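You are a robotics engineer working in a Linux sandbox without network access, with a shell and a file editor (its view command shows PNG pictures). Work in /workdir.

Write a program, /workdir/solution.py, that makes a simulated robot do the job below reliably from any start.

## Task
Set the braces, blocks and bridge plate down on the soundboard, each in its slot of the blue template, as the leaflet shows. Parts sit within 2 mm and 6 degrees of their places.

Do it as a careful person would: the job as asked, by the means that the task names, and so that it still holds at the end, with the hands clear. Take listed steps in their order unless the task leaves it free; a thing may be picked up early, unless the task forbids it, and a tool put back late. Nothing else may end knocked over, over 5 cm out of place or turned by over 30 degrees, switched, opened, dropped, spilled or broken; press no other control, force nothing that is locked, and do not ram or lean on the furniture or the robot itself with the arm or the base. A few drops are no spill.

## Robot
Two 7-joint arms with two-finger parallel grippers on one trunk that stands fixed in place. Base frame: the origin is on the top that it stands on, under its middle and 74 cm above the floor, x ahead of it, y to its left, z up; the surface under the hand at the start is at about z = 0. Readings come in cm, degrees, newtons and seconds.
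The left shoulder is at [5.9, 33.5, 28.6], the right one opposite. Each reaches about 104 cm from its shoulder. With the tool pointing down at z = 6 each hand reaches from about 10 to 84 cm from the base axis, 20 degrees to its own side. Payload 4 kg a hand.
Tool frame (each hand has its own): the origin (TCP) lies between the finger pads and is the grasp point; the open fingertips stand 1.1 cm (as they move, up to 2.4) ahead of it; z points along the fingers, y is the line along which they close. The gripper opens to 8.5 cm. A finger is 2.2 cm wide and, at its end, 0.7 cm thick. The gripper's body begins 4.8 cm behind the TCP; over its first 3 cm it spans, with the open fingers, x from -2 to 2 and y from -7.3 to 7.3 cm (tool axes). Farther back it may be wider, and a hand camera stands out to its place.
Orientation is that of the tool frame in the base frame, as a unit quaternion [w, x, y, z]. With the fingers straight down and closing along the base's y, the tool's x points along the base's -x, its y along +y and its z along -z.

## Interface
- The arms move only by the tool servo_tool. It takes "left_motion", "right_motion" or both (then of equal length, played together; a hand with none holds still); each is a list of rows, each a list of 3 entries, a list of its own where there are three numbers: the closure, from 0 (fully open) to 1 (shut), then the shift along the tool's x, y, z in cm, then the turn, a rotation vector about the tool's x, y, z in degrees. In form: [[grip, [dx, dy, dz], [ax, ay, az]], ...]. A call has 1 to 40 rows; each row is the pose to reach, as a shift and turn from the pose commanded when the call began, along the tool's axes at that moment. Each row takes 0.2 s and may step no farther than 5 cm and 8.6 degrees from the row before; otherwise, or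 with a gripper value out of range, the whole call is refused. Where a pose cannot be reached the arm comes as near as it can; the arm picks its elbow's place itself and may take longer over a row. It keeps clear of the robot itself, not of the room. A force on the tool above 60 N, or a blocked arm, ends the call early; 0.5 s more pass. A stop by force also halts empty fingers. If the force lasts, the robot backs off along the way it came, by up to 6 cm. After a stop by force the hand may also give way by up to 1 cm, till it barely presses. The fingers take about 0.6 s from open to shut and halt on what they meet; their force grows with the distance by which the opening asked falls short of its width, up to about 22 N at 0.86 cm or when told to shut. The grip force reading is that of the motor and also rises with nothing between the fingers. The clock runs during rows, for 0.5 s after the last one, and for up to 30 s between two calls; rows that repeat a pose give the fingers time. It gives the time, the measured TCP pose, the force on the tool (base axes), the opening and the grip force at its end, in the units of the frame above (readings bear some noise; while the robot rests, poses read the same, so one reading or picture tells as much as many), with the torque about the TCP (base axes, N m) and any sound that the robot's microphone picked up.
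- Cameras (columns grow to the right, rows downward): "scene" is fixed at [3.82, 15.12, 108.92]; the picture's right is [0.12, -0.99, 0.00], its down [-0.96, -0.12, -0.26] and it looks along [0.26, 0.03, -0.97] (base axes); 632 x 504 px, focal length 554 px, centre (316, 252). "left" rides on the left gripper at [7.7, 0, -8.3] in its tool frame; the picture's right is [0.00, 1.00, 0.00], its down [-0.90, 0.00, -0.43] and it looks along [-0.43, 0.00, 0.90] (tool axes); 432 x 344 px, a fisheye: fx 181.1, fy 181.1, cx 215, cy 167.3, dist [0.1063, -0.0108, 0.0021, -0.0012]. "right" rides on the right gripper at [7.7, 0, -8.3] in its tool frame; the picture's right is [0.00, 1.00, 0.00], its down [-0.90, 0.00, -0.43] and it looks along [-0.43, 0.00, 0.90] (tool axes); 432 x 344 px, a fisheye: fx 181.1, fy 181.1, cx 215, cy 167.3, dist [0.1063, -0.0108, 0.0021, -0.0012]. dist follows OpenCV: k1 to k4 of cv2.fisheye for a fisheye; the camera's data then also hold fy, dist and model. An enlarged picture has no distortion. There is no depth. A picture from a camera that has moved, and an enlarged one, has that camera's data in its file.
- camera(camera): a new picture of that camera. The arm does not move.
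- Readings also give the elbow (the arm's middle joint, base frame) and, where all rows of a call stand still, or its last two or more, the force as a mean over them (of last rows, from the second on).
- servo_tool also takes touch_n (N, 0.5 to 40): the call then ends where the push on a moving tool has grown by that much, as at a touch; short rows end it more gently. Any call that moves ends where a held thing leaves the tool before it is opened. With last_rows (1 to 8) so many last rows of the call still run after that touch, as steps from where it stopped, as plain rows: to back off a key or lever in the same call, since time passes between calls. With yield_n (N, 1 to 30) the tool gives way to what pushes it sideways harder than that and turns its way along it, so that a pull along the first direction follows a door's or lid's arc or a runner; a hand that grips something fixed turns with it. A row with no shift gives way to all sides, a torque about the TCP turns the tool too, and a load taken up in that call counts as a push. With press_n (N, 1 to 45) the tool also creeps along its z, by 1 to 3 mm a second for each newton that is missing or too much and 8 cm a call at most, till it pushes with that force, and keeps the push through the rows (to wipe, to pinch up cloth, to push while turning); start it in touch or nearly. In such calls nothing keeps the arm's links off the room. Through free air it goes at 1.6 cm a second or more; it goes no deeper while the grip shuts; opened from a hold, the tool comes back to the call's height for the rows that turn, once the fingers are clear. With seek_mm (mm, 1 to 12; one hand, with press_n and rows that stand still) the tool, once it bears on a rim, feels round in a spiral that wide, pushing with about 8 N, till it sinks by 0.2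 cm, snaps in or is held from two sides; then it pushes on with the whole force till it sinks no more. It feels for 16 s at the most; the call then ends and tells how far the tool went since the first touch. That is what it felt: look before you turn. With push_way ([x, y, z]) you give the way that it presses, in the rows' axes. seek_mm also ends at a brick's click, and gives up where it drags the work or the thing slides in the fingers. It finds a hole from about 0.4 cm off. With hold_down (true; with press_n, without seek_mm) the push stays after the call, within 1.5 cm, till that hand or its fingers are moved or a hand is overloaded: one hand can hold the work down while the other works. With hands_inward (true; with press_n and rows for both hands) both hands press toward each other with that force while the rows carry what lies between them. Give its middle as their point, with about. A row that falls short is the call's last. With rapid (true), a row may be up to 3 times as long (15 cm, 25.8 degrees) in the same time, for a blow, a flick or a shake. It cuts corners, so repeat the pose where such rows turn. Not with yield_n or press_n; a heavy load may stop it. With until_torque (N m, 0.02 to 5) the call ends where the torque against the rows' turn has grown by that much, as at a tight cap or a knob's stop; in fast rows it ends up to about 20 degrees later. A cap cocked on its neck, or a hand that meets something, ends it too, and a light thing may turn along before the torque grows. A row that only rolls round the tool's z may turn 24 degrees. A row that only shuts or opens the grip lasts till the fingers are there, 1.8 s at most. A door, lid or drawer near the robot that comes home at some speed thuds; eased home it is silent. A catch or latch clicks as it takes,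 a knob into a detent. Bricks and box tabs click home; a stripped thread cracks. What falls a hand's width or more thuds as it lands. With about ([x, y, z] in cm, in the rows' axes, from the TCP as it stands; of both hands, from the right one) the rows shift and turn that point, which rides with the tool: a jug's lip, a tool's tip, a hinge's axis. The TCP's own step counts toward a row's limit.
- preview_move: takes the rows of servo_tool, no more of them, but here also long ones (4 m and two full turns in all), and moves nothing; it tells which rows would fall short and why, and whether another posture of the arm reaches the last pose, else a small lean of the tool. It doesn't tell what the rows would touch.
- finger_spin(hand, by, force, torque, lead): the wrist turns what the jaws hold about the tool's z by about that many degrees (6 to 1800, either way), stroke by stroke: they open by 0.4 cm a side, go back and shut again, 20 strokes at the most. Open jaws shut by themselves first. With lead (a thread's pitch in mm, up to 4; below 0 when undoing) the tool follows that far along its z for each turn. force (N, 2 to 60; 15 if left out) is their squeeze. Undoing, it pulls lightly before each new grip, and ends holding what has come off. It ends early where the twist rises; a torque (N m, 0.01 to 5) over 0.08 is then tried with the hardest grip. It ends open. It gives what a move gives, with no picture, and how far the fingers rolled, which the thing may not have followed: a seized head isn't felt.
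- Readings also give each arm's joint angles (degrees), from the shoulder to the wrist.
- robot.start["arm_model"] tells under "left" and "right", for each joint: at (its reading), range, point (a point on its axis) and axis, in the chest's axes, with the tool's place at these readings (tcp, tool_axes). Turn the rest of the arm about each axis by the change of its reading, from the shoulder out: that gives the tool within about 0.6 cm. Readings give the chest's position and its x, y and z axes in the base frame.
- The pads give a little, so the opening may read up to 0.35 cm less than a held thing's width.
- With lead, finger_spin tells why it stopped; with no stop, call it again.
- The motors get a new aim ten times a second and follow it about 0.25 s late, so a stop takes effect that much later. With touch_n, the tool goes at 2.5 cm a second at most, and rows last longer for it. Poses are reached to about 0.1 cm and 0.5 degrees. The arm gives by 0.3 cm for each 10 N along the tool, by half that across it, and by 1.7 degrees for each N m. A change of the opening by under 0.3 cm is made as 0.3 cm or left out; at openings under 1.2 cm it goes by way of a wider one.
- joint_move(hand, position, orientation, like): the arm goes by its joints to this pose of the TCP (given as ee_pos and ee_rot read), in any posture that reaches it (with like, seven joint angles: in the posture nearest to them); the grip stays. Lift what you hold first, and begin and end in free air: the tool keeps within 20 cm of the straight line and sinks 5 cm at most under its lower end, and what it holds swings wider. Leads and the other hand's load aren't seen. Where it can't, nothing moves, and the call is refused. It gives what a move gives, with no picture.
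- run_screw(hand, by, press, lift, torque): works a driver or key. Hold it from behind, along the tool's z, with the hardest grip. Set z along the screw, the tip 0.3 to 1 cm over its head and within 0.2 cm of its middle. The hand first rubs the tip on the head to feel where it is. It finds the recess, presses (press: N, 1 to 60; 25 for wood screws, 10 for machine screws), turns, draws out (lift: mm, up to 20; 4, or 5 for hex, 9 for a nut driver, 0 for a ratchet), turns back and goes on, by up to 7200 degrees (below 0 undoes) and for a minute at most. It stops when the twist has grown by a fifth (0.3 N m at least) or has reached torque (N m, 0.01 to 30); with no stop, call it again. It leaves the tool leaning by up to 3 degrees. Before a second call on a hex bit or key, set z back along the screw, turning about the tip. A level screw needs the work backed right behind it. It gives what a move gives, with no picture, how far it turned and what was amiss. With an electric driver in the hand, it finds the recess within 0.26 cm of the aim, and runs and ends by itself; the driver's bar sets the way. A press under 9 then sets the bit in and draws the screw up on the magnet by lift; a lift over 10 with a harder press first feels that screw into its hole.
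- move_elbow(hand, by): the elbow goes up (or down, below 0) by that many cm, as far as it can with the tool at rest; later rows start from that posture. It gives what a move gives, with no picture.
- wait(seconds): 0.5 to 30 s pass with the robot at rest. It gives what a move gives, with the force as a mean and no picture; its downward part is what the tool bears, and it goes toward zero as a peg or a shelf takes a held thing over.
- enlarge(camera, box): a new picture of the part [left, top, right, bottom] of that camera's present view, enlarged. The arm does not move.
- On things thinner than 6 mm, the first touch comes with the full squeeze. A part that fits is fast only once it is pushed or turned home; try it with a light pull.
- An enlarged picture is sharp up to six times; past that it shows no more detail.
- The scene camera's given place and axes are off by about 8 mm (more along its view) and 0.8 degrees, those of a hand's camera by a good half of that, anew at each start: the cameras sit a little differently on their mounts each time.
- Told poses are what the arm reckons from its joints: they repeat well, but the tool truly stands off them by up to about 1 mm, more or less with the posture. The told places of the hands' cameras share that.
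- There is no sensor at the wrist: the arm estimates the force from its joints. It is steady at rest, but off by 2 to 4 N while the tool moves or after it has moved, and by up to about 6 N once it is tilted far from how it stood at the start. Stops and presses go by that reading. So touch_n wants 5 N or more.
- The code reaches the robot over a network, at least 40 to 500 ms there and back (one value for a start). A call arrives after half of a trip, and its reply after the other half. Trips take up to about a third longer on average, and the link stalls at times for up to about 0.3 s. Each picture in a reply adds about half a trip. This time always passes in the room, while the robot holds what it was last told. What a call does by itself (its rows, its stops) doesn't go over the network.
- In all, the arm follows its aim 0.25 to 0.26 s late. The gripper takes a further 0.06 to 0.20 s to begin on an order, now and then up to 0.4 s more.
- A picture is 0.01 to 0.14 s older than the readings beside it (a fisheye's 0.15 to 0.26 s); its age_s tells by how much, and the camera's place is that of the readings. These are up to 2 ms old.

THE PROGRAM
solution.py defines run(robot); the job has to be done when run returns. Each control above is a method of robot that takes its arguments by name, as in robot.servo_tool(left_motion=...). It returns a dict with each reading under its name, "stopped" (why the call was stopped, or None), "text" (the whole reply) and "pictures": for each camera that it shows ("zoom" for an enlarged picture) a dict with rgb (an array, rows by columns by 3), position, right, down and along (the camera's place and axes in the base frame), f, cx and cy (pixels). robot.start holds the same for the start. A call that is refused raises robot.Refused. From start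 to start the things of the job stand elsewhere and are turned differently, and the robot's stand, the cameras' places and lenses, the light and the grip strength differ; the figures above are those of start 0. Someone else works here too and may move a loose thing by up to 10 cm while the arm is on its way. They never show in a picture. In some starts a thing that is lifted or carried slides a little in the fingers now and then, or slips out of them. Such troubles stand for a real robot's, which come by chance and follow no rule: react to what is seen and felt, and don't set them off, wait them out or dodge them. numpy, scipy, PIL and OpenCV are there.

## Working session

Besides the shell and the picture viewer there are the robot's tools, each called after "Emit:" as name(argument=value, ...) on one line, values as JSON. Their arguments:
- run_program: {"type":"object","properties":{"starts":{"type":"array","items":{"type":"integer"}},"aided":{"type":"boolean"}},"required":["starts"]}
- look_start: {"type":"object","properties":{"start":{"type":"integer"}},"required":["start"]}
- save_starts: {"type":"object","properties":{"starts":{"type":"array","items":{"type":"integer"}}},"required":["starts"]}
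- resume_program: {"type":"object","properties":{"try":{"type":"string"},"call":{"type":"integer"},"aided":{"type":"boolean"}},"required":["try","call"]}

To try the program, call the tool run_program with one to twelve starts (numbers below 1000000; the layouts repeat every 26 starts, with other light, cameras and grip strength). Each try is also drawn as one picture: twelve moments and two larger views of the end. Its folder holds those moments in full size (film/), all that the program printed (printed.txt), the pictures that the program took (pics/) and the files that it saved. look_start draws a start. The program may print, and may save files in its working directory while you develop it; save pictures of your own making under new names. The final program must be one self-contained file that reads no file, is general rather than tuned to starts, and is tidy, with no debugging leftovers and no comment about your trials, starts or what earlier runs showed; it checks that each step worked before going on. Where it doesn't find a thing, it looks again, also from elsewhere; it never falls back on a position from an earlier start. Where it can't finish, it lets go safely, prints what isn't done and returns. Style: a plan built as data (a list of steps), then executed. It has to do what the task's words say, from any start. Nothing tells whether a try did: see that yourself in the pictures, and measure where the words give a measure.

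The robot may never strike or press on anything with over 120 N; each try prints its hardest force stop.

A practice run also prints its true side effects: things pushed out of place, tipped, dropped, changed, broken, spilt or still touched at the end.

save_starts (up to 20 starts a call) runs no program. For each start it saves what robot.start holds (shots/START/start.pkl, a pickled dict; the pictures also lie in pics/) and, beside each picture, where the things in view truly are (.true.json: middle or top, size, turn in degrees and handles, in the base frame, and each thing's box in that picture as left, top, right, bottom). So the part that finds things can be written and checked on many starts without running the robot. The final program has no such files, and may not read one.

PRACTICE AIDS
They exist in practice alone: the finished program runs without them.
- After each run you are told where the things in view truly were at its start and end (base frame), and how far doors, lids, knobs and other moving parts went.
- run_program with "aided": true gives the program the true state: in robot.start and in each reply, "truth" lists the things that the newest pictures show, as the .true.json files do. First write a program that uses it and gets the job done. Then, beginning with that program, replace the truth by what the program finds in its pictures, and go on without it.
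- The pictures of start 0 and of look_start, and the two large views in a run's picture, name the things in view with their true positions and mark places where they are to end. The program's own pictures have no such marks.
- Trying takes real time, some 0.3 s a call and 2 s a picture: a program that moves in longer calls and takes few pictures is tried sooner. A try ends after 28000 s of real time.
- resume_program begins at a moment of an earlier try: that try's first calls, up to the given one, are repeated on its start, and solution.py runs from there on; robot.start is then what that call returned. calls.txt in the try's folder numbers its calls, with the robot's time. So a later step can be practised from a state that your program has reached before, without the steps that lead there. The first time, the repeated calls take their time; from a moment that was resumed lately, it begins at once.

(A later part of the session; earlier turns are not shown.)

```bash
cd /workdir; cat src/90_*
```

```text
# ---------------------------------------------------------------- the job

VIEW_HEIGHT = 2.0  # of a held part over the template while both are measured: clear of the seated braces
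SUNK = 0.15        # over its seat, a part counts as in its slot
THIN = 1.0         # a lower part leaves the fingers so little hold that its height has to be felt
ATTEMPTS = 24      # transfers that a step may take
FUMBLES = 4        # tries in a row to take a part, before it is dragged elsewhere

PECKS = [move(flat(0, 0, 0, 137.5 * turn), (0.035 * turn ** 0.5, 0, 0)) for turn in range(45)]  # an even spread

# The slim brace's way from the lap joint into its slot: x, y and z of its notch, the dip of its long end, its yaw.
INTO_SLOT = [
    (0, 0, 0.55, 0, 0), (0.12, 0, 0.55, 0.4, 0),                                      # the long end dips,
    (0.12, 0, 0.55, 1.0, 1.3), (0.12, 0, 0.55, 1.4, -1.5), (0.12, 0, 0.55, 1.8, 1.5),  # sways into the slot
    (0.12, 0, 0.55, 2.1, -0.8), (-0.2, 0, 0.55, 2.1, 0),                              # and butts on its end;
    (-0.2, 0.12, 0.35, 1.4, 0.4), (-0.2, -0.12, 0.2, 0.8, -0.4), (-0.2, 0.12, 0.08, 0.3, 0.4),  # the rest follows
    (0, 0, 0, 0, 0)]


def about_notch(x, y, z, dip=0, yaw=0):
    return pose((x + NOTCH_X, y, z), (0, -dip, yaw)) @ pose((-NOTCH_X, 0, 0))


CIRCLING = [move(flat(0, 0, 0, 1440 * share), (0.22 * np.sin(np.pi * share), 0, 0)) for share in np.linspace(0, 1, 37)]


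class Job(Worker):
    """Carries out the plan."""

    def __init__(self, robot):
        super().__init__(robot)
        self.attempts = Counter()  # by step, and by step, hand and grasp
        self.fumbles = 0           # tries in a row to take a part

    def feel(self, hand, part, reach):
        """Touches a thin part with the shut fingertips. Returns how much higher it lies than was thought."""
        def height(tool):
            """Of the shut fingertips over the part."""
            tips = local(part.foot, move(tool, rectangle(PAD_WIDTH, 1.4, tip_reach(0))))
            return tips[:, 2].min() - part.stance.size[2]

        above = hand.aim
        hand.set_opening(0)
        hand.slide(raised(above, -height(above) - 1.1), stride=0.15, touch_n=5)
        touched, higher = hand.stopped, height(hand.tool)
        hand.slide(above)
        hand.set_opening(reach.opening)
        if not touched:
            raise self.lost(part, f"the {part.shape.name} is not to be felt")
        return higher

    def take(self, hand, part, grasp):
        """Measures the part twice more on the way down, grips it and lifts it."""
        higher = 0
        for height in (2.5, 0):
            self.confirm(self.look(hand, around(part.corners, 4)), part)
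            reach = plan_reach(self.room, hand, part, grasp.tool, grasp.width)
            if reach is None:
                raise Trouble(f"there is no room for the fingers at the {part.shape.name}")
            if abs(reach.opening - hand.asked) > 0.1:
                hand.set_opening(reach.opening)
            hand.over(reach.tool)
            if not hand.slide(raised(reach.tool, height + higher), touch_n=7):
                raise self.lost(part, f"the fingers met something at the {part.shape.name}")
            if height and part.stance.size[2] < THIN:
                higher = self.feel(hand, part, reach)
        hand.settle(raised(reach.tool, higher))
        fits = hand.grip(part, grasp.width)
        if not fits and (is_ready(part) or part.shape is PLATE or hand.opening < 0.4):
            hand.release(reach.opening)
            raise self.lost(part, f"the fingers missed the {part.shape.name}")
        self.room.loose.remove(part)
        miss = (inv(raised(part.frame, higher) @ grasp.tool) @ hand.tool)[:3, 3]
        hand.load, hand.held = part, inv(grasp.holding @ pose(miss * (1, 0, 1)))
        self.fumbles, self.unsure = 0, True
        hand.rise()
        if not fits:
            raise Trouble(f"the {part.shape.name} is held askew")

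    def set_down(self, hand, reach):
        """Leaves the held part on the table."""
        if not self.travel(hand, reach.angles, reach.hover):
            raise Trouble(f"there is no free way for the {hand.load.shape.name}")
        with contextlib.suppress(Slip):
            hand.slide(raised(reach.tool, 1.8), touch_n=7)
            hand.slide(raised(reach.tool, -0.6), stride=0.25, touch_n=5)
        hand.release(max(reach.opening, hand.opening + 0.7))
        self.room.loose.append(reach.part)
        hand.rise()

    def hand_over(self, giver, give, relay):
        """Passes the held part to the other hand, which sets it down."""
        taker, take = relay.hand, relay.pick
        taker.set_opening(take.opening)
        if not (self.travel(giver, give.angles, give.hover) and giver.slide(give.tool)
                and self.travel(taker, take.angles, take.hover)):
            raise Trouble("the hands cannot get together")
        try:
            tool = giver.tool @ giver.held @ relay.grasp.holding
            if taker.slide(tool, touch_n=7) and taker.grip(take.part, relay.grasp.width):
                taker.load, taker.held = take.part, inv(relay.grasp.holding)
                giver.release(give.opening)
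        finally:
            for hand, reach in ((taker, take), (giver, give)):
                if hand.load is None:
                    hand.set_opening(reach.opening)
                    hand.slide(reach.hover)
        if taker.load is None:
            raise Trouble(f"the other hand missed the {take.part.shape.name}")
        self.set_down(taker, relay.put)

    def showing_places(self, hand, seat):
        """Poses of the tool beside the seat at which the slot's end and the held part's would show, the best first."""
        room, shape, lens = self.room, hand.load.shape, local(hand.held, LENS)
        side = np.sign(lens[0])
        end = shape.corners[side * shape.corners[:, 0] > 0]
        end = np.vstack([end + (side * out, 0, 0) for out in (0, 0.3, 0.6)])

        def flaws(frame):
            behind = ground_behind(move(frame, lens), move(frame, end))
            blue = BLUE.under(behind) & (gaps_to_spheres(as_spheres(move(room.template, behind)), room.fixed) > 0.3)
            crowding = max(0, 2 - room.gap_to_furniture(as_spheres(move(room.template @ frame, shape.corners))))
            return 10 * (1 - blue.mean()) + 2 * crowding + np.linalg.norm(local(seat, frame[:3, 3])[:2] + (side * 1.5, 0))

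        frames = [raised(seat, VIEW_HEIGHT - seat[2, 3]) @ pose((x, way * (y + shape.size[1]), 0))
                  for x in (0, 1.5, -1.5, 3, -3) for y in (0.6, 1.2, 2) for way in (1, -1)]
        return [room.template @ frame @ inv(hand.held) for frame in sorted(frames, key=flaws)]

    def show(self, hand, tool, angles):
        """Brings the held part to a showing place, in a posture like `angles`. Returns whether it could."""
        hover = raised(tool, HOVER_FLOOR - lowest(placed(tool, hand.riding)))
        postures = [hand.chain.follow(goal, angles) for goal in (tool, hover)]
        if any(posture is None or hand.chain.slack(posture) < 1 for posture in postures):
            return False
        spheres = hand.chain.body(postures, hand.riding).reshape(-1, 4)
        if self.room.gap_to_furniture(spheres) < -0.3 or self.room.gap_to_things(spheres) < 0:
            return False
        hand.rise()
        return self.travel(hand, postures[1], hover) and hand.slide(tool)

    def line_up(self, hand, reach):
        """Measures the held part and the template in one view. Returns the tool's pose that seats the part."""
        room, shape = self.room, hand.load.shape
        seat = inv(room.template) @ reach.part.frame
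        reached = (tool for tool in self.showing_places(hand, seat) if self.show(hand, tool, reach.angles))
        for tool in itertools.islice(reached, 3):
            view = self.look(hand, around(move(tool @ hand.held, shape.corners[:4]), 4 if shape.pale else 5.5))
            held = Part(standing(shape), hand.tool @ hand.held)
            template = fit_template(view, room.template, [part.corners for part in room.parts + [held]])
            if template is not None:
                higher = template[2, 3] - TEMPLATE_TOP
                frame = fit_held(view, raised(held.frame, higher), shape)
                if frame is not None:
                    hand.held = inv(hand.tool) @ raised(frame, -higher)
                    return template @ seat @ inv(frame) @ hand.tool
        raise Trouble(f"the {shape.name} cannot be lined up with its slot")

    def join(self, hand, goal):
        """Works the slim brace into the lap joint and its slot. Returns whether it may be let go."""
        def tool(*station):
            return goal @ hand.held @ about_notch(*station) @ inv(hand.held)

        def passes(spot, edge):
            low = tool(*spot, edge - 0.3)
            hand.slide(low, stride=0.3)
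            return hand.tool[2, 3] - low[2, 3] < 0.14

        def peck(spots, edges):
            """Taps at one spot after the other till the brace gets past the edges at those heights."""
            for spot in spots:
                high = tool(*spot, 1.9)
                hand.play([raised(hand.aim, high[2, 3] - hand.aim[2, 3])] * 2 + [high])
                if all(passes(spot, edge) for edge in edges):
                    return spot
            raise Trouble("the cross braces do not go together")

        aside = 0.3 * np.sign(inv(hand.held)[0, 3] - NOTCH_X)  # so that only the other's notch lets it pass
        hand.settle(tool(aside, 0, 1.9))
        _, across = peck([(aside, x) for x, _, _ in PECKS], edges=[1.55])
        x, y = peck([(x, across + 0.6 * y) for x, y, _ in PECKS], edges=[1.55, 0.8])
        stations = np.add(INTO_SLOT, (x, y / 2, 0, 0, 0))
        hand.play([tool(*row) for a, b in zip(stations, stations[1:]) for row in np.linspace(a, b, 5)[1:]])
        return self.press(hand, goal) < SLOT_DEPTH

    def press(self, hand, goal):
        """Lowers the held part till it bears. Returns how far it then is over its seat."""
        hand.slide(raised(goal, -0.3), stride=0.25, touch_n=5)
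        if hand.tool[2, 3] - goal[2, 3] > SUNK:
            hand.slide(goal, stride=0.1, touch_n=7)
        return hand.tool[2, 3] - goal[2, 3]

    def insert(self, hand, goal):
        """Lowers the held part and feels for the slot. Returns whether it sank in."""
        hand.over(goal)
        if hand.load.shape is SLIM_BRACE:
            return self.join(hand, goal)
        hand.settle(raised(goal, 0.8))
        height = self.press(hand, goal)
        for _ in range(2):
            if height > SUNK:
                hand.play([hand.aim], press_n=6, seek_mm=2, push_way=(-hand.tool[2, :3]).tolist())
                height = hand.tool[2, 3] - goal[2, 3]
        return height <= SUNK

    def seat(self, hand, step, reach):
        """Sets the held part into its slot and lets go. One that slips out right over the slot may well fall in."""
        goal = self.line_up(hand, reach)
        with contextlib.suppress(Slip):
            if not self.insert(hand, goal):
                raise Trouble(f"the {step.shape.name} does not go into its slot")
        hand.release(reach.opening)
        self.room.seated[step] = Part(standing(step.shape), self.room.template @ step.seat)
        hand.rise()

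    def judge(self, view, steps):
        """Whether the view shows the parts of these steps in their seats; None for one that it cannot tell of."""
        room = self.room
        template = fit_template(view, room.template, [part.corners for part in room.parts])
        return [None if template is None else shows_seated(
            view, template, step, [part.corners for part in room.parts if part is not room.seated[step]])
            for step in steps]

    def verdicts(self, step, side):
        """Whether each end of a part shows in its seat, as seen from one side."""
        part, length = self.room.seated[step], step.shape.size[0]
        hand = self.face(part.middle, side_offsets(part, [side]))
        spots = [move(part.frame, (x, 0, 0)) for x in ([0] if length < 11 else [-length / 4, length / 4])]
        return [self.judge(self.look(hand, around(spot, 7)), [step])[0] for spot in spots if hand]

    def sits(self, step):
        """Looks at a part from one side, and from the other if it is flat or in doubt."""
        verdicts = self.verdicts(step, 1)
        if step.shape is PLATE or not verdicts or not all(verdicts):
            verdicts += self.verdicts(step, -1)
        return verdicts.count(False) <= (step.shape is not PLATE and verdicts.count(True) > 1)

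    def unseat(self, step):
        """Counts a step's part as loose again, and looks where it is."""
        part = self.room.seated.pop(step)
        self.examine(part.middle, [])
        if step.shape.size[0] in self.missing():
            self.room.loose.append(replace(part, tumbled=True))

    def check(self, hand, step, reach):
        """Makes sure that a part sits in its slot."""
        if not (self.sits(step) or step.shape is PLATE and self.rub(hand, reach, CIRCLING) and self.sits(step)):
            self.unseat(step)
            raise Trouble(f"the {step.shape.name} does not sit in its slot")

    def inspect(self):
        """Looks over all the seated parts once more, and closely at the doubtful ones. Returns whether all sit."""
        room, steps, verdicts = self.room, list(self.room.seated), []
        for turn in (0, 90) if steps else ():
            offsets = [move(flat(0, 0, 0, turn + way), (17, 0, 27)) for way in (200, 20, 170, -10)]
            if hand := self.face(room.template[:3, 3], offsets):
                verdicts.append(self.judge(self.look(hand, around(room.template[:3, 3], 17)), steps))
        shown = [step for step, *seen in zip(steps, *verdicts) if any(seen) and False not in seen]
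        out = [step for step in steps if step not in shown and not self.sits(step)]
        for step in out:
            print(f"Trouble: the {step.shape.name} has come out of its slot.")
            self.unseat(step)
        self.unsure = False
        return not out

    def candidates(self, step):
        """The loose parts that a step could use, the nearest to its slot first."""
        def fitting():
            return [part for part in parts if part.shape is step.shape and not part.unclear]

        parts = sorted((part for part in self.room.loose if part.shape.size[0] == step.shape.size[0]),
                       key=lambda part: np.linalg.norm(part.middle - (self.room.template @ step.seat)[:3, 3]))
        for part in parts:
            if part.unclear and is_ready(part) and part in self.room.loose and not fitting() and self.fumbles <= FUMBLES:
                self.find_facing(part)
        if usable := [part for part in fitting() or parts if part in self.room.loose
                      and (part.unclear or part.shape is step.shape)]:
            return usable
        for part in parts:
            part.facing_known, part.tumbled = False, True
        raise Trouble(f"none of the parts looks like the {step.shape.name}")

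    def transfers(self, step):
        """Yields ways to get on with a step: its part goes to the seat or to a better place, or another one yields."""
        def best(count, plan, part, aim):
            ways = plan(room, self.hands_for(part.middle), part, aim)
            fresh = (way for way in ways if self.attempts[step, way.hand, way.grasp] < 2)
            return itertools.islice(plain_first(fresh), count)

        def clearing(others):
            for other in others:
                yield from best(3, plan_clearing, other, parts[0])

        room, seat, parts = self.room, self.room.template @ step.seat, self.candidates(step)
        others = sorted(room.without(parts[0]).loose, key=lambda other: gap_of(parts[0], other))
        yield from clearing(other for other in others if lies_on(other, parts[0]))
        for stray in [part for part in room.loose if room.on_board(part.middle)]:
            yield from best(6, plan_staging, stray, seat) if stray in parts else clearing([stray])
        for part in parts:
            yield from best(4, plan_setting, part, seat)
        for part in parts[:2]:
            yield from best(6, plan_staging, part, seat)
        yield from clearing(other for other in others[:3] if gap_of(parts[0], other) < 7)

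    def dislodge(self, part):
        """Drags a part that cannot be taken, or else one that hems it in, and has that looked for anew."""
        self.fumbles = 0
        for other in sorted(self.room.loose, key=lambda other: gap_of(part, other)):
            if gap_of(part, other) < 3 and self.drag(other):
                raise self.lost(other, f"the {other.shape.name} had to be dragged clear")
        raise self.lost(part, f"there is no way to take the {part.shape.name}")

    def carry_out(self, step, transfer):
        """Takes the part that the hand hovers over, and gets it to where the transfer ends."""
        hand = transfer.hand
        self.attempts[step, hand, transfer.grasp] += 1
        self.begun = True
        self.take(hand, transfer.pick.part, transfer.grasp)
        if transfer.to_slot:
            self.seat(hand, step, transfer.put)
            self.check(hand, step, transfer.put)
        elif transfer.relay:
            self.hand_over(hand, transfer.put, transfer.relay)
        else:
            self.set_down(hand, transfer.put)
        self.unsure = False

    def advance(self, step):
        """Makes one transfer toward a step."""
        self.fumbles += 1
        for transfer in self.transfers(step):
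            hand, pick = transfer.hand, transfer.pick
            if self.fumbles > FUMBLES:
                return self.dislodge(pick.part)
            if transfer.is_free(self.room):
                hand.set_opening(pick.opening)
                if self.travel(hand, pick.angles, pick.hover):
                    return self.carry_out(step, transfer)
        return self.dislodge(self.candidates(step)[0])

    def put_away(self, hand):
        """Sets the held part down at a free place, else where it came from, else right below."""
        room, part = self.room, hand.load
        places = list(itertools.islice(free_places(room, part.shape.size, hand.tool[:3, 3]), 400)) + [part.foot]
        puts = plan_puts(room, hand, part, stances_of(part.shape), inv(hand.held), hand.span, places)
        for reach in itertools.islice(puts, 12):
            if room.route(hand, hand.angles, reach.angles, hand.riding):
                self.set_down(hand, reach)
                return
        hand.slide(raised(hand.aim, -hand.aim[2, 3]), touch_n=5)
        hand.release(hand.span + 1)
        self.hints.append(hand.tool[None, :3, 3])
        hand.rise()

    def recover(self):
        """Gets both hands up, and empty."""
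        for hand in self.hands:
            hand.rise()
            if hand.load is not None:
                self.put_away(hand)

    def persist(self, action, attempts):
        """Repeats an action till it reports that it is done, recovering from troubles. Returns whether it did."""
        for _ in range(attempts):
            try:
                self.recover()
                if action():
                    return True
            except Trouble as trouble:
                print(f"Trouble: {trouble}.")
                self.suspect = trouble.near
            except Exception as error:  # a refused call or a fit that breaks down must not leave a part in the hand
                print(f"Trouble: {error!r}.")
        return False

    def get_bearings(self):
        """Calibrates the cameras and looks for all the parts. Returns whether a hand can be used."""
        for turned, hand in itertools.product((0, 45), self.hands[::-1]):
            if hand not in self.able:
                self.calibrate(hand, turned)
        if self.able:
            self.search(PLAN)
        return bool(self.able)

    def undone(self):
        return [step for step in PLAN if step not in self.room.seated]

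    def do(self, step):
        """Carries out a step of the plan. Returns whether its part sits in the slot."""
        if self.room.is_blocked(step):
            print(f"Trouble: the robot's own foot stands in the slot of the {step.shape.name}.")
            return False
        while step not in self.room.seated and self.attempts[step] < ATTEMPTS:
            self.attempts[step] += 1
            if self.search([step]):
                self.advance(step)
            else:
                self.attempts[step] += ATTEMPTS // 2
        return step in self.room.seated

    def work(self):
        """Goes through the open steps in order. Returns whether it is at an end: all done, or a step given up."""
        if self.unsure:
            self.inspect()
        return not all(self.do(step) for step in self.undone()) or self.inspect()

    def withdraw(self):
        for hand in self.hands:
            self.park(hand)
        return True


def run(robot):
    try:
        job = Job(robot)
    except Trouble as trouble:
        print(f"Nothing is done: {trouble}.")
        return
    if job.persist(job.get_bearings, 3):
        job.persist(job.work, 3 * ATTEMPTS)
    job.persist(job.withdraw, 4)
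    undone = [step.shape.name for step in job.undone()]
    print("Not done: " + ", ".join(undone) if undone else "All parts sit in their slots.")
```

```bash
cd /workdir; cat src/40_* src/45_*
```

```text
# ---------------------------------------------------------------- pictures

TABLE_COLOUR = np.float32((1.27, 1, 0.75))


class Camera:
    """How a camera truly sits against its told pose, and its colour cast."""

    def __init__(self, picture):
        self.offset = np.eye(4)
        rgb = cv2.blur(picture["rgb"], (5, 5)).reshape(-1, 3).astype(np.float32)
        red, green, blue = rgb.T
        wood = rgb[(red > 60) & (red < 245) & (red > 1.35 * blue) & (red > 1.15 * green)]
        cast = np.median(wood / wood[:, 1:2], axis=0) if len(wood) > 200 else TABLE_COLOUR
        self.gains = TABLE_COLOUR / cast


class View:
    """A hand's picture, with its colour cast taken out."""

    def __init__(self, picture, camera, tool):
        self.picture, self.camera, self.tool = picture, camera, tool
        self.told = from_axes(move(tool, LENS), [picture["right"], picture["down"], picture["along"]])
        self.rgb = cv2.GaussianBlur(picture["rgb"] * camera.gains, (0, 0), 0.6)
        self.hidden = None  # the mask of what the robot hides

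    @property
    def eye(self):
        return self.told @ self.camera.offset

    def pixels(self, rays):
        """Where points in the camera's frame show."""
        lens = self.picture
        if lens.get("model") == "fisheye":
            side = np.linalg.norm(rays[..., :2], axis=-1, keepdims=True) + 1e-9
            angle = np.arctan2(side, rays[..., 2:])
            offsets = rays[..., :2] / side * angle * np.polyval([*lens["dist"][::-1], 1], angle ** 2)
        else:
            offsets = rays[..., :2] / np.maximum(rays[..., 2:], 1e-3)
        return offsets * lens["f"] + (lens["cx"], lens["cy"])

    def project(self, points):
        return self.pixels(local(self.eye, points))

    def rays(self, pixels):
        """The directions in which an enlarged picture's pixels look."""
        offsets = (pixels - (self.picture["cx"], self.picture["cy"])) / self.picture["f"]
        return unit(offsets @ self.eye[:3, :2].T + self.eye[:3, 2])

    def on_plane(self, pixels, z):
        rays = self.rays(pixels)
        return self.eye[:3, 3] + rays * ((z - self.eye[2, 3]) / np.minimum(rays[..., 2:], -0.05))

    def grain(self, point):
        """The size of a pixel at that point."""
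        return np.maximum(local(self.eye, point)[..., 2], 1) / self.picture["f"]

    def span(self, length, least, most):
        """How many pixels that length takes up on the table, in the middle of an enlarged picture; within limits."""
        return int(np.clip(length / self.grain(self.on_plane(np.divide(self.rgb.shape[1::-1], 2), 1)), least, most))

    def outline(self, corners):
        """The outline of a convex solid, clockwise in the picture."""
        return cv2.convexHull(self.project(corners).astype(np.float32))[:, 0]

    def cover(self, solids):
        """The mask of convex solids, each given by its corners."""
        mask = np.zeros(self.rgb.shape[:2], np.uint8)
        for corners in solids:
            if local(self.eye, corners)[:, 2].max() > 1:
                cv2.fillConvexPoly(mask, (self.outline(corners).clip(-1e5, 1e5) * 8).astype(np.int32), 1, shift=3)
        return mask

    def behind(self, spheres):
        """The mask of what spheres hide."""
        height, width = self.rgb.shape[:2]
        rays = self.rays(np.dstack(np.meshgrid(np.arange(1.5, width, 4), np.arange(1.5, height, 4))))
        centres, radii = spheres[:, :3] - self.eye[:3, 3], spheres[:, 3] + 0.15
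        grazing = (centres ** 2).sum(axis=1) - radii ** 2
        hit = (rays @ centres[grazing > 1].T > np.sqrt(grazing[grazing > 1])).any(axis=-1)
        return cv2.resize(cv2.dilate(hit.astype(np.uint8), None), (width, height), interpolation=cv2.INTER_NEAREST)

    def spared(self, mask, points):
        """Which points show outside the mask."""
        pixels = self.project(points)
        columns, rows = np.moveaxis(pixels.round().clip(0, np.subtract(mask.shape[::-1], 1)).astype(int), -1, 0)
        return self.holds(pixels) & (mask[rows, columns] == 0)

    def sees_well(self, point, slant=48):
        """Whether the camera is near enough to a point, and steeply enough over it, to measure a part there."""
        way = self.eye[:3, 3] - point
        return np.linalg.norm(way) < min(45, way[2] / np.cos(np.radians(slant)))

    def holds(self, pixels):
        return ((pixels > 1) & (pixels < np.subtract(self.rgb.shape[1::-1], 2))).all(axis=-1)

    def colours(self, pixels):
        """The colours at a 2D array of pixels; black outside the picture."""
        return cv2.remap(self.rgb, pixels.clip(-9, 9999).astype(np.float32), None, cv2.INTER_LINEAR)


def is_blue(rgb):
    return (rgb[..., 2] > 1.08 * rgb[..., 0] + 3) & (rgb[..., 1] > rgb[..., 0])


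def is_wood(rgb):
    return rgb[..., 0] > 1.25 * rgb[..., 2] + 6


def blueness(rgb):
    """About zero on all woods."""
    return rgb[..., 2] - 0.62 * rgb[..., 0]


def paleness(rgb):
    """Zero on the table, also in shade or glare; above on spruce, below on the dark woods."""
    return rgb @ np.float32((-0.47, 1, -0.54)) / (rgb.mean(axis=-1) + 10)


def greenness(rgb):
    """Lower on the blocks than on anything round them."""
    return (rgb[..., 1] - rgb[..., 0]) / (rgb[..., 1] + rgb[..., 0] + 10)


def floor_grid(cell, z=0.0):
    """Points on a level plane over all of the table that can be reached; x by rows, y by columns."""
    x, y = np.meshgrid(np.arange(-25, 95, cell), np.arange(-75, 110, cell), indexing="ij")
    return np.dstack([x, y, np.full_like(x, z)])


@dataclass
class Edges:
    """Points of a model, and where across its edges a view shows them."""
    view: View
    points: np.ndarray
    pixels: np.ndarray
    normals: np.ndarray  # in cm a pixel

    def errors(self, frame, eye):
        return ((self.view.pixels(local(eye, move(frame, self.points))) - self.pixels) * self.normals).sum(axis=1)


def trace(view, frame, points, ways, reach, tone, accept):
    """Looks for edges within `reach`: the tone steps up to the right of their ways.

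    accept(inner, outer) judges the colours on both sides.
    """
    if not len(points):
        return Edges(view, points, points[:, :2], points[:, :2])
    pixels, scale = view.project(move(frame, points)), 1 / view.grain(move(frame, points))
    along = unit(view.project(move(frame, points + 0.01 * ways)) - pixels)
    across = along[:, ::-1] * (-1, 1)
    steps = np.linspace(-1, 1, 33)
    spans = np.maximum(reach * scale, 3.5)
    lines = pixels[:, None] + (across * spans[:, None])[:, None] * steps[:, None]
    colours = np.mean([view.colours(lines + along[:, None] * side) for side in (-1, 0, 1)], axis=0)
    tones = tone(colours)
    rise = tones - (tones[:, :5].mean(axis=1) + tones[:, -5:].mean(axis=1))[:, None] / 2
    last = np.minimum(32 - np.argmax(rise[:, ::-1] < 0, axis=1), 31)
    low, high = (rise[np.arange(len(rise)), last + by] for by in (0, 1))
    found = steps[last] - low / np.maximum(high - low, 1e-6) / 16
    good = (view.holds(lines).all(axis=1) & (abs(found) < 0.75)
            & accept(colours[:, :5].mean(axis=1), colours[:, -5:].mean(axis=1)))
    return Edges(view, points[good], (pixels + across * (found * spans)[:, None])[good],
                 (across / scale[:, None])[good])


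def wood_on_blue(inner, outer):
    return is_blue(outer) & ((blueness(inner) < 0.3 * blueness(outer)) | (inner[..., 0] > inner[..., 2] + 10))


def dark_on_blue(inner, outer):
    return wood_on_blue(inner, outer) & (paleness(inner) < 0)


def block_on_anything(inner, outer):
    return greenness(inner) < np.minimum(-0.13, greenness(outer) - 0.04)


def grown(mask, by):
    return cv2.dilate(mask, None, iterations=by)


# ---------------------------------------------------------------- seeing the template

def spot_template(views):
    """The template's rough pose, from the pattern of blue and wood; None where no view shows it."""
    cell, half = 0.4, 56
    grid = floor_grid(cell, TEMPLATE_TOP)
    pattern = np.zeros((2 * half + 1, 2 * half + 1), np.float32)
    cells = [(curve[:, 1::-1] / cell + half).round().astype(np.int32)
             for curve in [OUTLINE * 1.1, OUTLINE, SOUNDHOLE] + [step.rim for step in PLAN]]
    for index, polygon in enumerate(cells):
        cv2.fillPoly(pattern, [polygon], 1 if index == 1 else -2)
    pattern /= abs(pattern).sum()
    best = 0.3, None
    for view in views:
        colours = view.colours(view.project(grid))
        seen = is_blue(colours).astype(np.float32) - is_wood(colours)
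        for yaw in range(0, 360, 3):
            turned = cv2.warpAffine(pattern, cv2.getRotationMatrix2D((half, half), yaw, 1), pattern.shape)
            _, score, _, (column, row) = cv2.minMaxLoc(cv2.matchTemplate(seen, turned, cv2.TM_CCORR))
            if score > best[0]:
                best = score, flat(*grid[row + half, column + half], yaw)
    return best[1]


def trace_template(view, template, reach, hidden):
    points, ways = TEMPLATE_EDGES
    free = view.spared(hidden, move(template, points))
    return trace(view, template, points[free], ways[free], reach, blueness, wood_on_blue)


def calibrate(views, template, solids):
    """Fits the camera's offset and the template's pose to views from several sides.

    Returns that pose, or None where the views do not agree.
    """
    camera = views[0].camera
    spread = np.r_[[0.4] * 3, [0.5] * 3, 2, 2, 4, ([0.04] * 3 + [0.08] * 3) * len(views)]
    x = np.zeros(len(spread))

    def frames(x):
        return [pose(own[:3]) @ template @ flat(x[6], x[7], 0, x[8]) @ pose(turn=own[3:])
                for own in x[9:].reshape(-1, 6)]

    def errors(x):
        return np.concatenate([edges.errors(frame, edges.view.told @ pose(x[:3], x[3:6]))
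                               for edges, frame in zip(traced, frames(x))])

    for reach in (1.2, 0.8, 0.5, 0.3, 0.25):
        camera.offset = pose(x[:3], x[3:6])
        traced = [trace_template(view, frame, reach, grown(view.hidden | view.cover(solids), 4))
                  for view, frame in zip(views, frames(x))]
        x = robust_fit(errors, x, spread, reach / 10)
    camera.offset = pose(x[:3], x[3:6])
    agree = np.median(abs(errors(x))) < 0.03 and min(len(edges.points) for edges in traced) > 80
    return template @ flat(x[6], x[7], 0, x[8]) if agree else None


# ---------------------------------------------------------------- seeing the loose parts

STANCES = [stance for shape in dict.fromkeys(step.shape for step in PLAN) for stance in stances_of(shape)]
NUDGES = np.array(list(itertools.product(np.linspace(-1.4, 1.4, 15), np.linspace(-1.4, 1.4, 15), [0])))


@dataclass(eq=False)
class Patch:
    """Pixels of pale or of dark wood in a view."""
    view: View
    pale: bool
    mask: np.ndarray
    free: np.ndarray   # where nothing is in front
    clear: np.ndarray  # where, besides, such wood stands out from its ground

    def __post_init__(self):
        self.mask = self.mask & self.clear

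    def pixels(self):
        return np.argwhere(self.mask)[:, ::-1]

    @property
    def spot(self):
        """About where it lies."""
        return self.view.on_plane(self.pixels.mean(axis=0), 1)

    def border(self):
        return grown(1 - self.mask, 1) & self.mask

    def rim(self):
        """The pixels of its border where it is seen to end."""
        return np.argwhere(self.border & ~grown(1 - self.clear, 2))[:, ::-1]

    def without(self, mask):
        return replace(self, free=self.free & (1 - mask), clear=self.clear & (1 - mask))

    def within(self, zone):
        """Its share inside a mask; the wood outside is taken to hide what is next to it."""
        outside = cv2.morphologyEx(self.mask & (1 - zone), cv2.MORPH_OPEN, None)
        return replace(self, mask=self.mask & zone).without(grown(outside, self.view.span(0.25, 2, 8)))

    def strips(self, count):
        """Yields its longest straight stretches, each apart from whatever touches or crosses it."""
        def across(yaw):
            offsets = spots @ flat(0, 0, 0, yaw)[:3, 1]
            bins = ((offsets - offsets.min()) / 0.1).astype(int)
            return bins, np.convolve(np.bincount(bins, minlength=4), np.ones(4), "same")

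        if not count or len(self.pixels) < 100:
            return
        spots = self.view.on_plane(self.pixels, TEMPLATE_TOP)
        yaw = max(range(180), key=lambda yaw: across(yaw)[1].max())
        bins, counts = across(yaw)
        bands = np.cumsum(counts < 0.55 * counts.max())
        peak = np.argmax(counts)
        band = np.flatnonzero(bands == bands[peak])
        inside = (bins >= band[0] - 1) & (bins <= band[-1] + 2)
        axis = flat(*spots[np.argmin(abs(bins - peak))], yaw)
        stations = (local(axis, spots)[:, 0].clip(-29, 29) / 0.3 + 100).astype(int)
        line = move(axis, np.outer(np.arange(-99.5, 100) * 0.3, (1, 0, 0)))
        bare = self.view.spared(1 - self.clear, line) & (np.bincount(stations[inside], minlength=200) == 0)
        stretches = np.cumsum(bare)[stations]
        inside &= stretches == np.argmax(np.bincount(stretches[inside]))
        zone = np.zeros_like(self.mask)
        zone[tuple(self.pixels[inside].T[::-1])] = 1
        yield self.within(zone)
        yield from self.without(grown(zone, 2)).strips(count - 1)

    def pieces(self, bridging):
        """Its connected pieces; gaps of twice `bridging` pixels, and narrow strips out of sight, do not part them."""
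        across = self.view.span(0.3, 4, 12) * bridging
        joined = grown(self.mask, bridging) | (grown(self.mask, across) & (1 - self.clear))
        labels = cv2.connectedComponents(joined)[1] * self.mask
        return [replace(self, mask=np.uint8(labels == label))
                for label in np.flatnonzero(np.bincount(labels.ravel()) > 20) if label]

    def at(self, part):
        """The pieces of it that overlap the part."""
        labels = cv2.connectedComponents(self.mask)[1]
        met = labels[(self.view.cover([part.corners]) & self.mask) > 0]
        return replace(self, mask=np.uint8(np.isin(labels, np.unique(met))))

    def shown(self, part):
        """The share of the part's outline that could show."""
        area = cv2.contourArea(self.view.outline(part.corners))
        return cv2.countNonZero(self.view.cover([part.corners]) & self.clear) / max(area, 1)

    def takes_in(self, part, in_clutter=False):
        """Whether most of the part is in sight, and a little beyond both of its ends; in clutter, but for other parts."""
        runs = np.linspace(-1, 1, 21) * (part.stance.size[0] / 2 + 0.7 * self.pale)
        hidden = self.view.hidden if in_clutter else 1 - self.free
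        free = self.view.spared(hidden, part.middle + np.outer(runs, part.foot[:3, 0]))
        return free[0] and free[-1] and free.mean() > 0.6

    def overlap(self, part):
        """The share that the patch and the part's outline have in common."""
        model = self.view.cover([part.corners]) & self.clear
        return cv2.countNonZero(model & self.mask) / max(cv2.countNonZero(model | self.mask), 1)

    def match(self, part):
        """The overlap, less a toll on the widest gap between the outlines, which tells slender parts apart."""
        if not self.pale:
            return self.overlap(part) - (0.07 if part.shape is PLATE else 0.14)
        model = self.view.cover([part.corners]) & self.clear
        gaps = [cv2.distanceTransform(1 - a, cv2.DIST_L2, 3)[b > 0]
                for a, b in ((model, self.mask), (self.mask, model))]
        gap = np.sort(np.r_[(*gaps, np.zeros(12))])[-12]  # a few stray pixels do not count
        return self.overlap(part) - 0.7 * max(0, gap - 1.5) * self.view.grain(part.middle)

    def slid(self, part):
        """The part, slid and turned on the level till its outline lies on the patch's."""
        def foot(x):
            return middle @ flat(x[0], x[1], 0, x[2]) @ inv(middle) @ part.foot

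        def errors(x):
            polygon = self.view.outline(move(foot(x), corners))
            normals = unit(np.roll(polygon, -1, axis=0) - polygon)[:, ::-1] * (1, -1)
            return (rim @ normals.T - (polygon * normals).sum(axis=1)).max(axis=1)

        middle = flat(*part.middle, heading(part.foot[:2, 0]))
        ends = move(part.frame, [(way * part.shape.size[0] / 2, 0, 0.3) for way in (1, -1)])
        endless = self.pale and not self.view.spared(1 - self.clear, ends).any()
        rim, corners, x = self.rim[::len(self.rim) // 300 + 1], local(part.foot, part.corners), np.zeros(3)
        for scale in (4, 2, 1, 1):
            x = robust_fit(errors, x, (0.02 if endless else 2, 2, 20), scale, rounds=2)
        return replace(part, foot=foot(x))

    def lengthwise(self, part):
        """How far to shift a slender part along itself for it to cover most wood, and least of what shows bare."""
        half, steps = round(5 * part.shape.size[0]), np.arange(-40, 41)
        line = move(part.frame, np.outer(np.arange(-half - 40, half + 41), (0.1, 0, 0)) + (0, 0, 0.3))
        votes = 2 * self.view.spared(1 - self.mask, line) - self.view.spared(1 - self.clear, line)
        best = steps[np.argmax(np.convolve(votes, np.ones(2 * half + 1), "valid") - 0.3 * abs(steps))]
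        return 0.1 * best if part.shape.slender and abs(best) > 3 else 0

    def fitted(self, part, rested):
        """The part where it explains the patch, resting on what lies under it there."""
        for _ in range(3):
            part = self.slid(part)
            resting, sight = rested(part), self.view.eye[:3, 3] - part.middle
            rise = resting.middle[2] - part.middle[2]
            part = replace(resting, foot=shifted(resting.foot, sight * (1, 1, 0) * rise / sight[2]))
            if abs(rise) < 0.05:
                if not (shift := self.lengthwise(part)):
                    break
                part = replace(part, foot=part.foot @ pose((shift, 0, 0)))
        return part

    def nestled(self, part):
        """The part, nudged to where it covers most of the patch and least of what shows bare."""
        model = np.argwhere(self.view.cover([part.corners]))[:, ::-1]
        if not len(model):
            return part
        shifts = self.view.project(part.middle + NUDGES) - self.view.project(part.middle)
        pixels = np.float32(model[::len(model) // 100 + 1] + shifts[:, None])
        wood, clear = (cv2.remap(mask, pixels, None, cv2.INTER_NEAREST).mean(axis=1) for mask in (self.mask, self.clear))
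        return replace(part, foot=shifted(part.foot, NUDGES[np.argmax(3 * wood - 2 * clear)]))

    def refitted(self, part, rested):
        """The part as it was, or in another stance or turn if all of it shows and that explains the patch clearly better."""
        kept = self.fitted(part, rested)
        fits = [self.fitted(guess, rested) for stance in stances_of(part.shape) for guess in self.guesses(stance, rested)]
        return max([kept] + list(filter(self.takes_in, fits)),
                   key=lambda fit: self.match(fit) + 0.05 * (fit is kept) - 0.07 * (fit.stance.falls > 1 > part.stance.falls))

    def guesses(self, stance, rested):
        """The likeliest ways in which a shape in that stance could make the patch."""
        length, spots = stance.size.max(), self.view.on_plane(self.pixels[::3], stance.size[2] / 2)
        ground = rested(Part(standing(SHORT_BRACE), pose(spots.mean(axis=0)))).foot[2, 3]
        spots = self.view.on_plane(self.pixels[::3], ground + stance.size[2] / 2)[:, :2]
        axes = np.linalg.eigh(np.cov(spots.T))[1]
        runs = spots @ axes
        middle = axes @ (runs.min(axis=0) + runs.max(axis=0)) / 2
        partial = length < 6 and len(self.rim) < 0.85 * self.border.sum()
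        if not (0.4 if partial else 0.7) * length < np.ptp(runs[:, 1]) < 1.15 * length + (1 if self.pale else 3):
            return []
        turns = range(0, 360 if self.pale else 180, 15) if partial or length < 6 and not self.pale else (0, 180)
        parts = [Part(stance, flat(*middle, ground, heading(axes[:, 1]) + turn)) for turn in turns]
        return sorted(map(self.nestled, parts) if partial else parts, key=self.overlap)[-2 - partial:]

    def recognised(self, rested, lost):
        """The part that explains the patch; or None. If parts of certain lengths are `lost`, it has to be such a one.

        A lost part need not show as fully.
        """
        def merit(part):
            shown, needed = self.shown(part), 0.75 if not (lost and self.pale) else 0.2 if part.foot[2, 3] > 1 else 0.5
            if shown < needed or not self.takes_in(part, in_clutter=part.shape.size[0] in lost):
                return 0
            return (self.match(part) - 0.05 * part.stance.falls * (shown > 0.75)
                    + 0.04 * (part.shape.size[0] in lost) - 0.04 * bool(lost))

        cut_off = grown(self.view.hidden, 1)[self.border > 0].mean()
        if len(self.rim) < 12 or cut_off > (0.25 if self.pale else 0.1):
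            return None
        parts = [self.fitted(guess, rested) for stance in STANCES if stance.shape.pale == self.pale
                 for guess in self.guesses(stance, rested)]
        best = max(parts, key=merit, default=None)
        if best is None or merit(best) < 0.68 or lost and best.shape.size[0] not in lost:
            return None
        plausible = best.stance.standing or best.foot[2, 3] > 1 or self.view.sees_well(best.middle, slant=28)
        return best if plausible else None


def woods(view, template, backdrop):
    """All the pale and all the dark wood that a view shows, apart from the table's and the board's own.

    `backdrop` is the area of the template against which spruce stands out.
    """
    free, pixels = 1 - view.hidden, np.dstack(np.meshgrid(*map(np.arange, view.rgb.shape[1::-1])))
    low, floor, top = (local(template, view.on_plane(pixels, layer.top)) for layer in LAYERS)
    blue = backdrop.under(top) | backdrop.under(floor)
    spruce = grown(np.uint8((SOUNDBOARD.under(floor) | SOUNDBOARD.under(low)) & ~blue), view.span(0.15, 2, 5))
    board = grown(view.cover([move(template, BOARD_CORNERS)]), 2) > 0
    tone = cv2.GaussianBlur(paleness(view.rgb), (0, 0), 0.5)
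    plain = is_wood(view.rgb) & (free > spruce)
    table_tone, board_tone = (np.median(np.r_[tone[zone & plain & (abs(tone - usual) < 0.025)], [usual] * 3000])
                              for zone, usual in ((~board, 0), (board, 0.032)))
    limit = np.where(blue, 0.01, np.where(board, board_tone + 0.019, table_tone + 0.027))
    red, _, bluish = np.moveaxis(view.rgb, -1, 0)
    glow = tone * (view.rgb.mean(axis=-1) + 10)
    halo = glow < 0.22 * grown(glow, 2)  # of bright spruce, blurred into the shade beside it
    pale = tidied((tone > limit) & (red > 1.1 * bluish + 1) & ~halo, 1)
    dark = tidied((tone < table_tone - 0.028) & (red > 1.02 * bluish), view.span(0.2, 1, 8))
    return Patch(view, True, pale, free, free & (1 - spruce)), Patch(view, False, dark, free, free)


def tidied(mask, closing):
    """The mask without specks, and with gaps of twice `closing` pixels filled."""
    return cv2.morphologyEx(cv2.medianBlur(np.uint8(mask), 3), cv2.MORPH_CLOSE, None, iterations=closing)


def notch_evidence(view, part):
    """How much more of the table than of spruce shows where the part should have its notch."""
    _, width, height = part.shape.size
    near = np.sign(local(part.frame, view.eye[:3, 3])[1]) * width / 2
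    y, z = (near, 0.3) if part.shape.notch_z < height / 2 else (-near, 1.25)
    runs = np.linspace(-0.5, 0.5, 11)[:, None] + np.linspace(-0.2, 0.2, 5)
    tones = [paleness(view.colours(view.project(move(part.frame, np.dstack(
        [x + runs, np.full_like(runs, y), np.full_like(runs, z)])))).mean(axis=1)).min() for x in (NOTCH_X, -NOTCH_X)]
    return tones[1] - tones[0]


# ---------------------------------------------------------------- seeing a part over the template

def silhouette(view, frame, corners, spacing=0.12):
    """Points of a convex solid on its outline in the view, and the outline's directions there."""
    order = cv2.convexHull(view.project(move(frame, corners)).astype(np.float32), returnPoints=False)[:, 0]
    return along_sides(corners[order[::-1]], spacing, 0.1)


def fit_template(view, template, solids):
    """The template's pose as this view shows it; or None."""
    x, hidden = np.zeros(4), grown(view.hidden | view.cover(solids), 5)
    for reach in (0.4, 0.25):
        edges = trace_template(view, template @ flat(*x), reach, hidden)
        if len(edges.points) < 30:
            return None
        x = robust_fit(lambda x: edges.errors(template @ flat(*x), view.eye), x, (0.3, 0.3, 0.05, 0.4), 0.03)
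    return template @ flat(*x)


def fit_held(view, frame, shape):
    """The pose of a part that the fingers hold by its sides, as it shows against the blue; or None."""
    def slipped(x):
        return frame @ flat(x[0], x[1], 0, x[2])

    def errors(x):
        return edges.errors(slipped(x), view.eye)

    x = np.zeros(3)
    for reach in (0.6, 0.35, 0.2):
        edges = trace(view, slipped(x), *silhouette(view, slipped(x), shape.corners), reach, blueness, wood_on_blue)
        if len(edges.points) < 4:
            return None
        x = robust_fit(errors, x, (0.5, 0.05, 0.5), reach / 7)
    beyond_end = np.sign(local(frame, view.eye[:3, 3])[0]) * (shape.size[0] / 2 + 0.4)
    end_in_view = view.holds(view.project(move(frame, (beyond_end, 0, 0.5))))
    fitting, on_end = abs(errors(x)) < 0.04, abs(errors(x + (1, 0, 0)) - errors(x)) > 0.25
    found = fitting.mean() > 0.5 and abs(x[0]) < 0.45 and (not end_in_view or (fitting & on_end).sum() > 1)
    return slipped(x) if found else None


def ground_behind(eye, points):
    """Where the lines of sight through the points meet the template; all in its frame."""
    return eye + (points - eye) * (eye[2] / (eye[2] - points[:, 2:]))


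def shows_seated(view, template, step, others):
    """Whether a view from the side shows the part's outline where it belongs; None if it cannot tell."""
    seat, eye = template @ step.seat, local(template, view.eye[:3, 3])
    points, ways = silhouette(view, seat, np.vstack([local(step.seat, step.rim), step.shape.corners[4:]]))
    chosen = view.spared(grown(view.hidden, 6), move(seat, points))
    upper, apart = points[:, 2] > SLOT_DEPTH + 0.05, view.spared(grown(view.cover(others), 6), move(seat, points))
    if step.shape is PLATE:
        chosen &= apart
        tolerance, share, colours = 0.07, 0.8, (blueness, dark_on_blue)
    elif step.shape.pale:
        behind = ground_behind(eye, move(step.seat, points))
        chosen &= upper & apart & BLUE.under(behind) & BLUE.under(behind + 0.45 * unit((behind - eye) * (1, 1, 0)))
        tolerance, share, colours = 0.09, 0.65, (blueness, wood_on_blue)
    else:
        chosen &= upper & (abs(ways[:, 0]) > 0.7)
        tolerance, share, colours = 0.11, 0.65, (greenness, block_on_anything)
    if chosen.sum() < 8:
        return None
    miss = abs(trace(view, seat, points[chosen], ways[chosen], 0.25, *colours).errors(seat, view.eye))
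    return (miss < tolerance + 0.5 * view.grain(seat[:3, 3])).sum() > share * chosen.sum()
```

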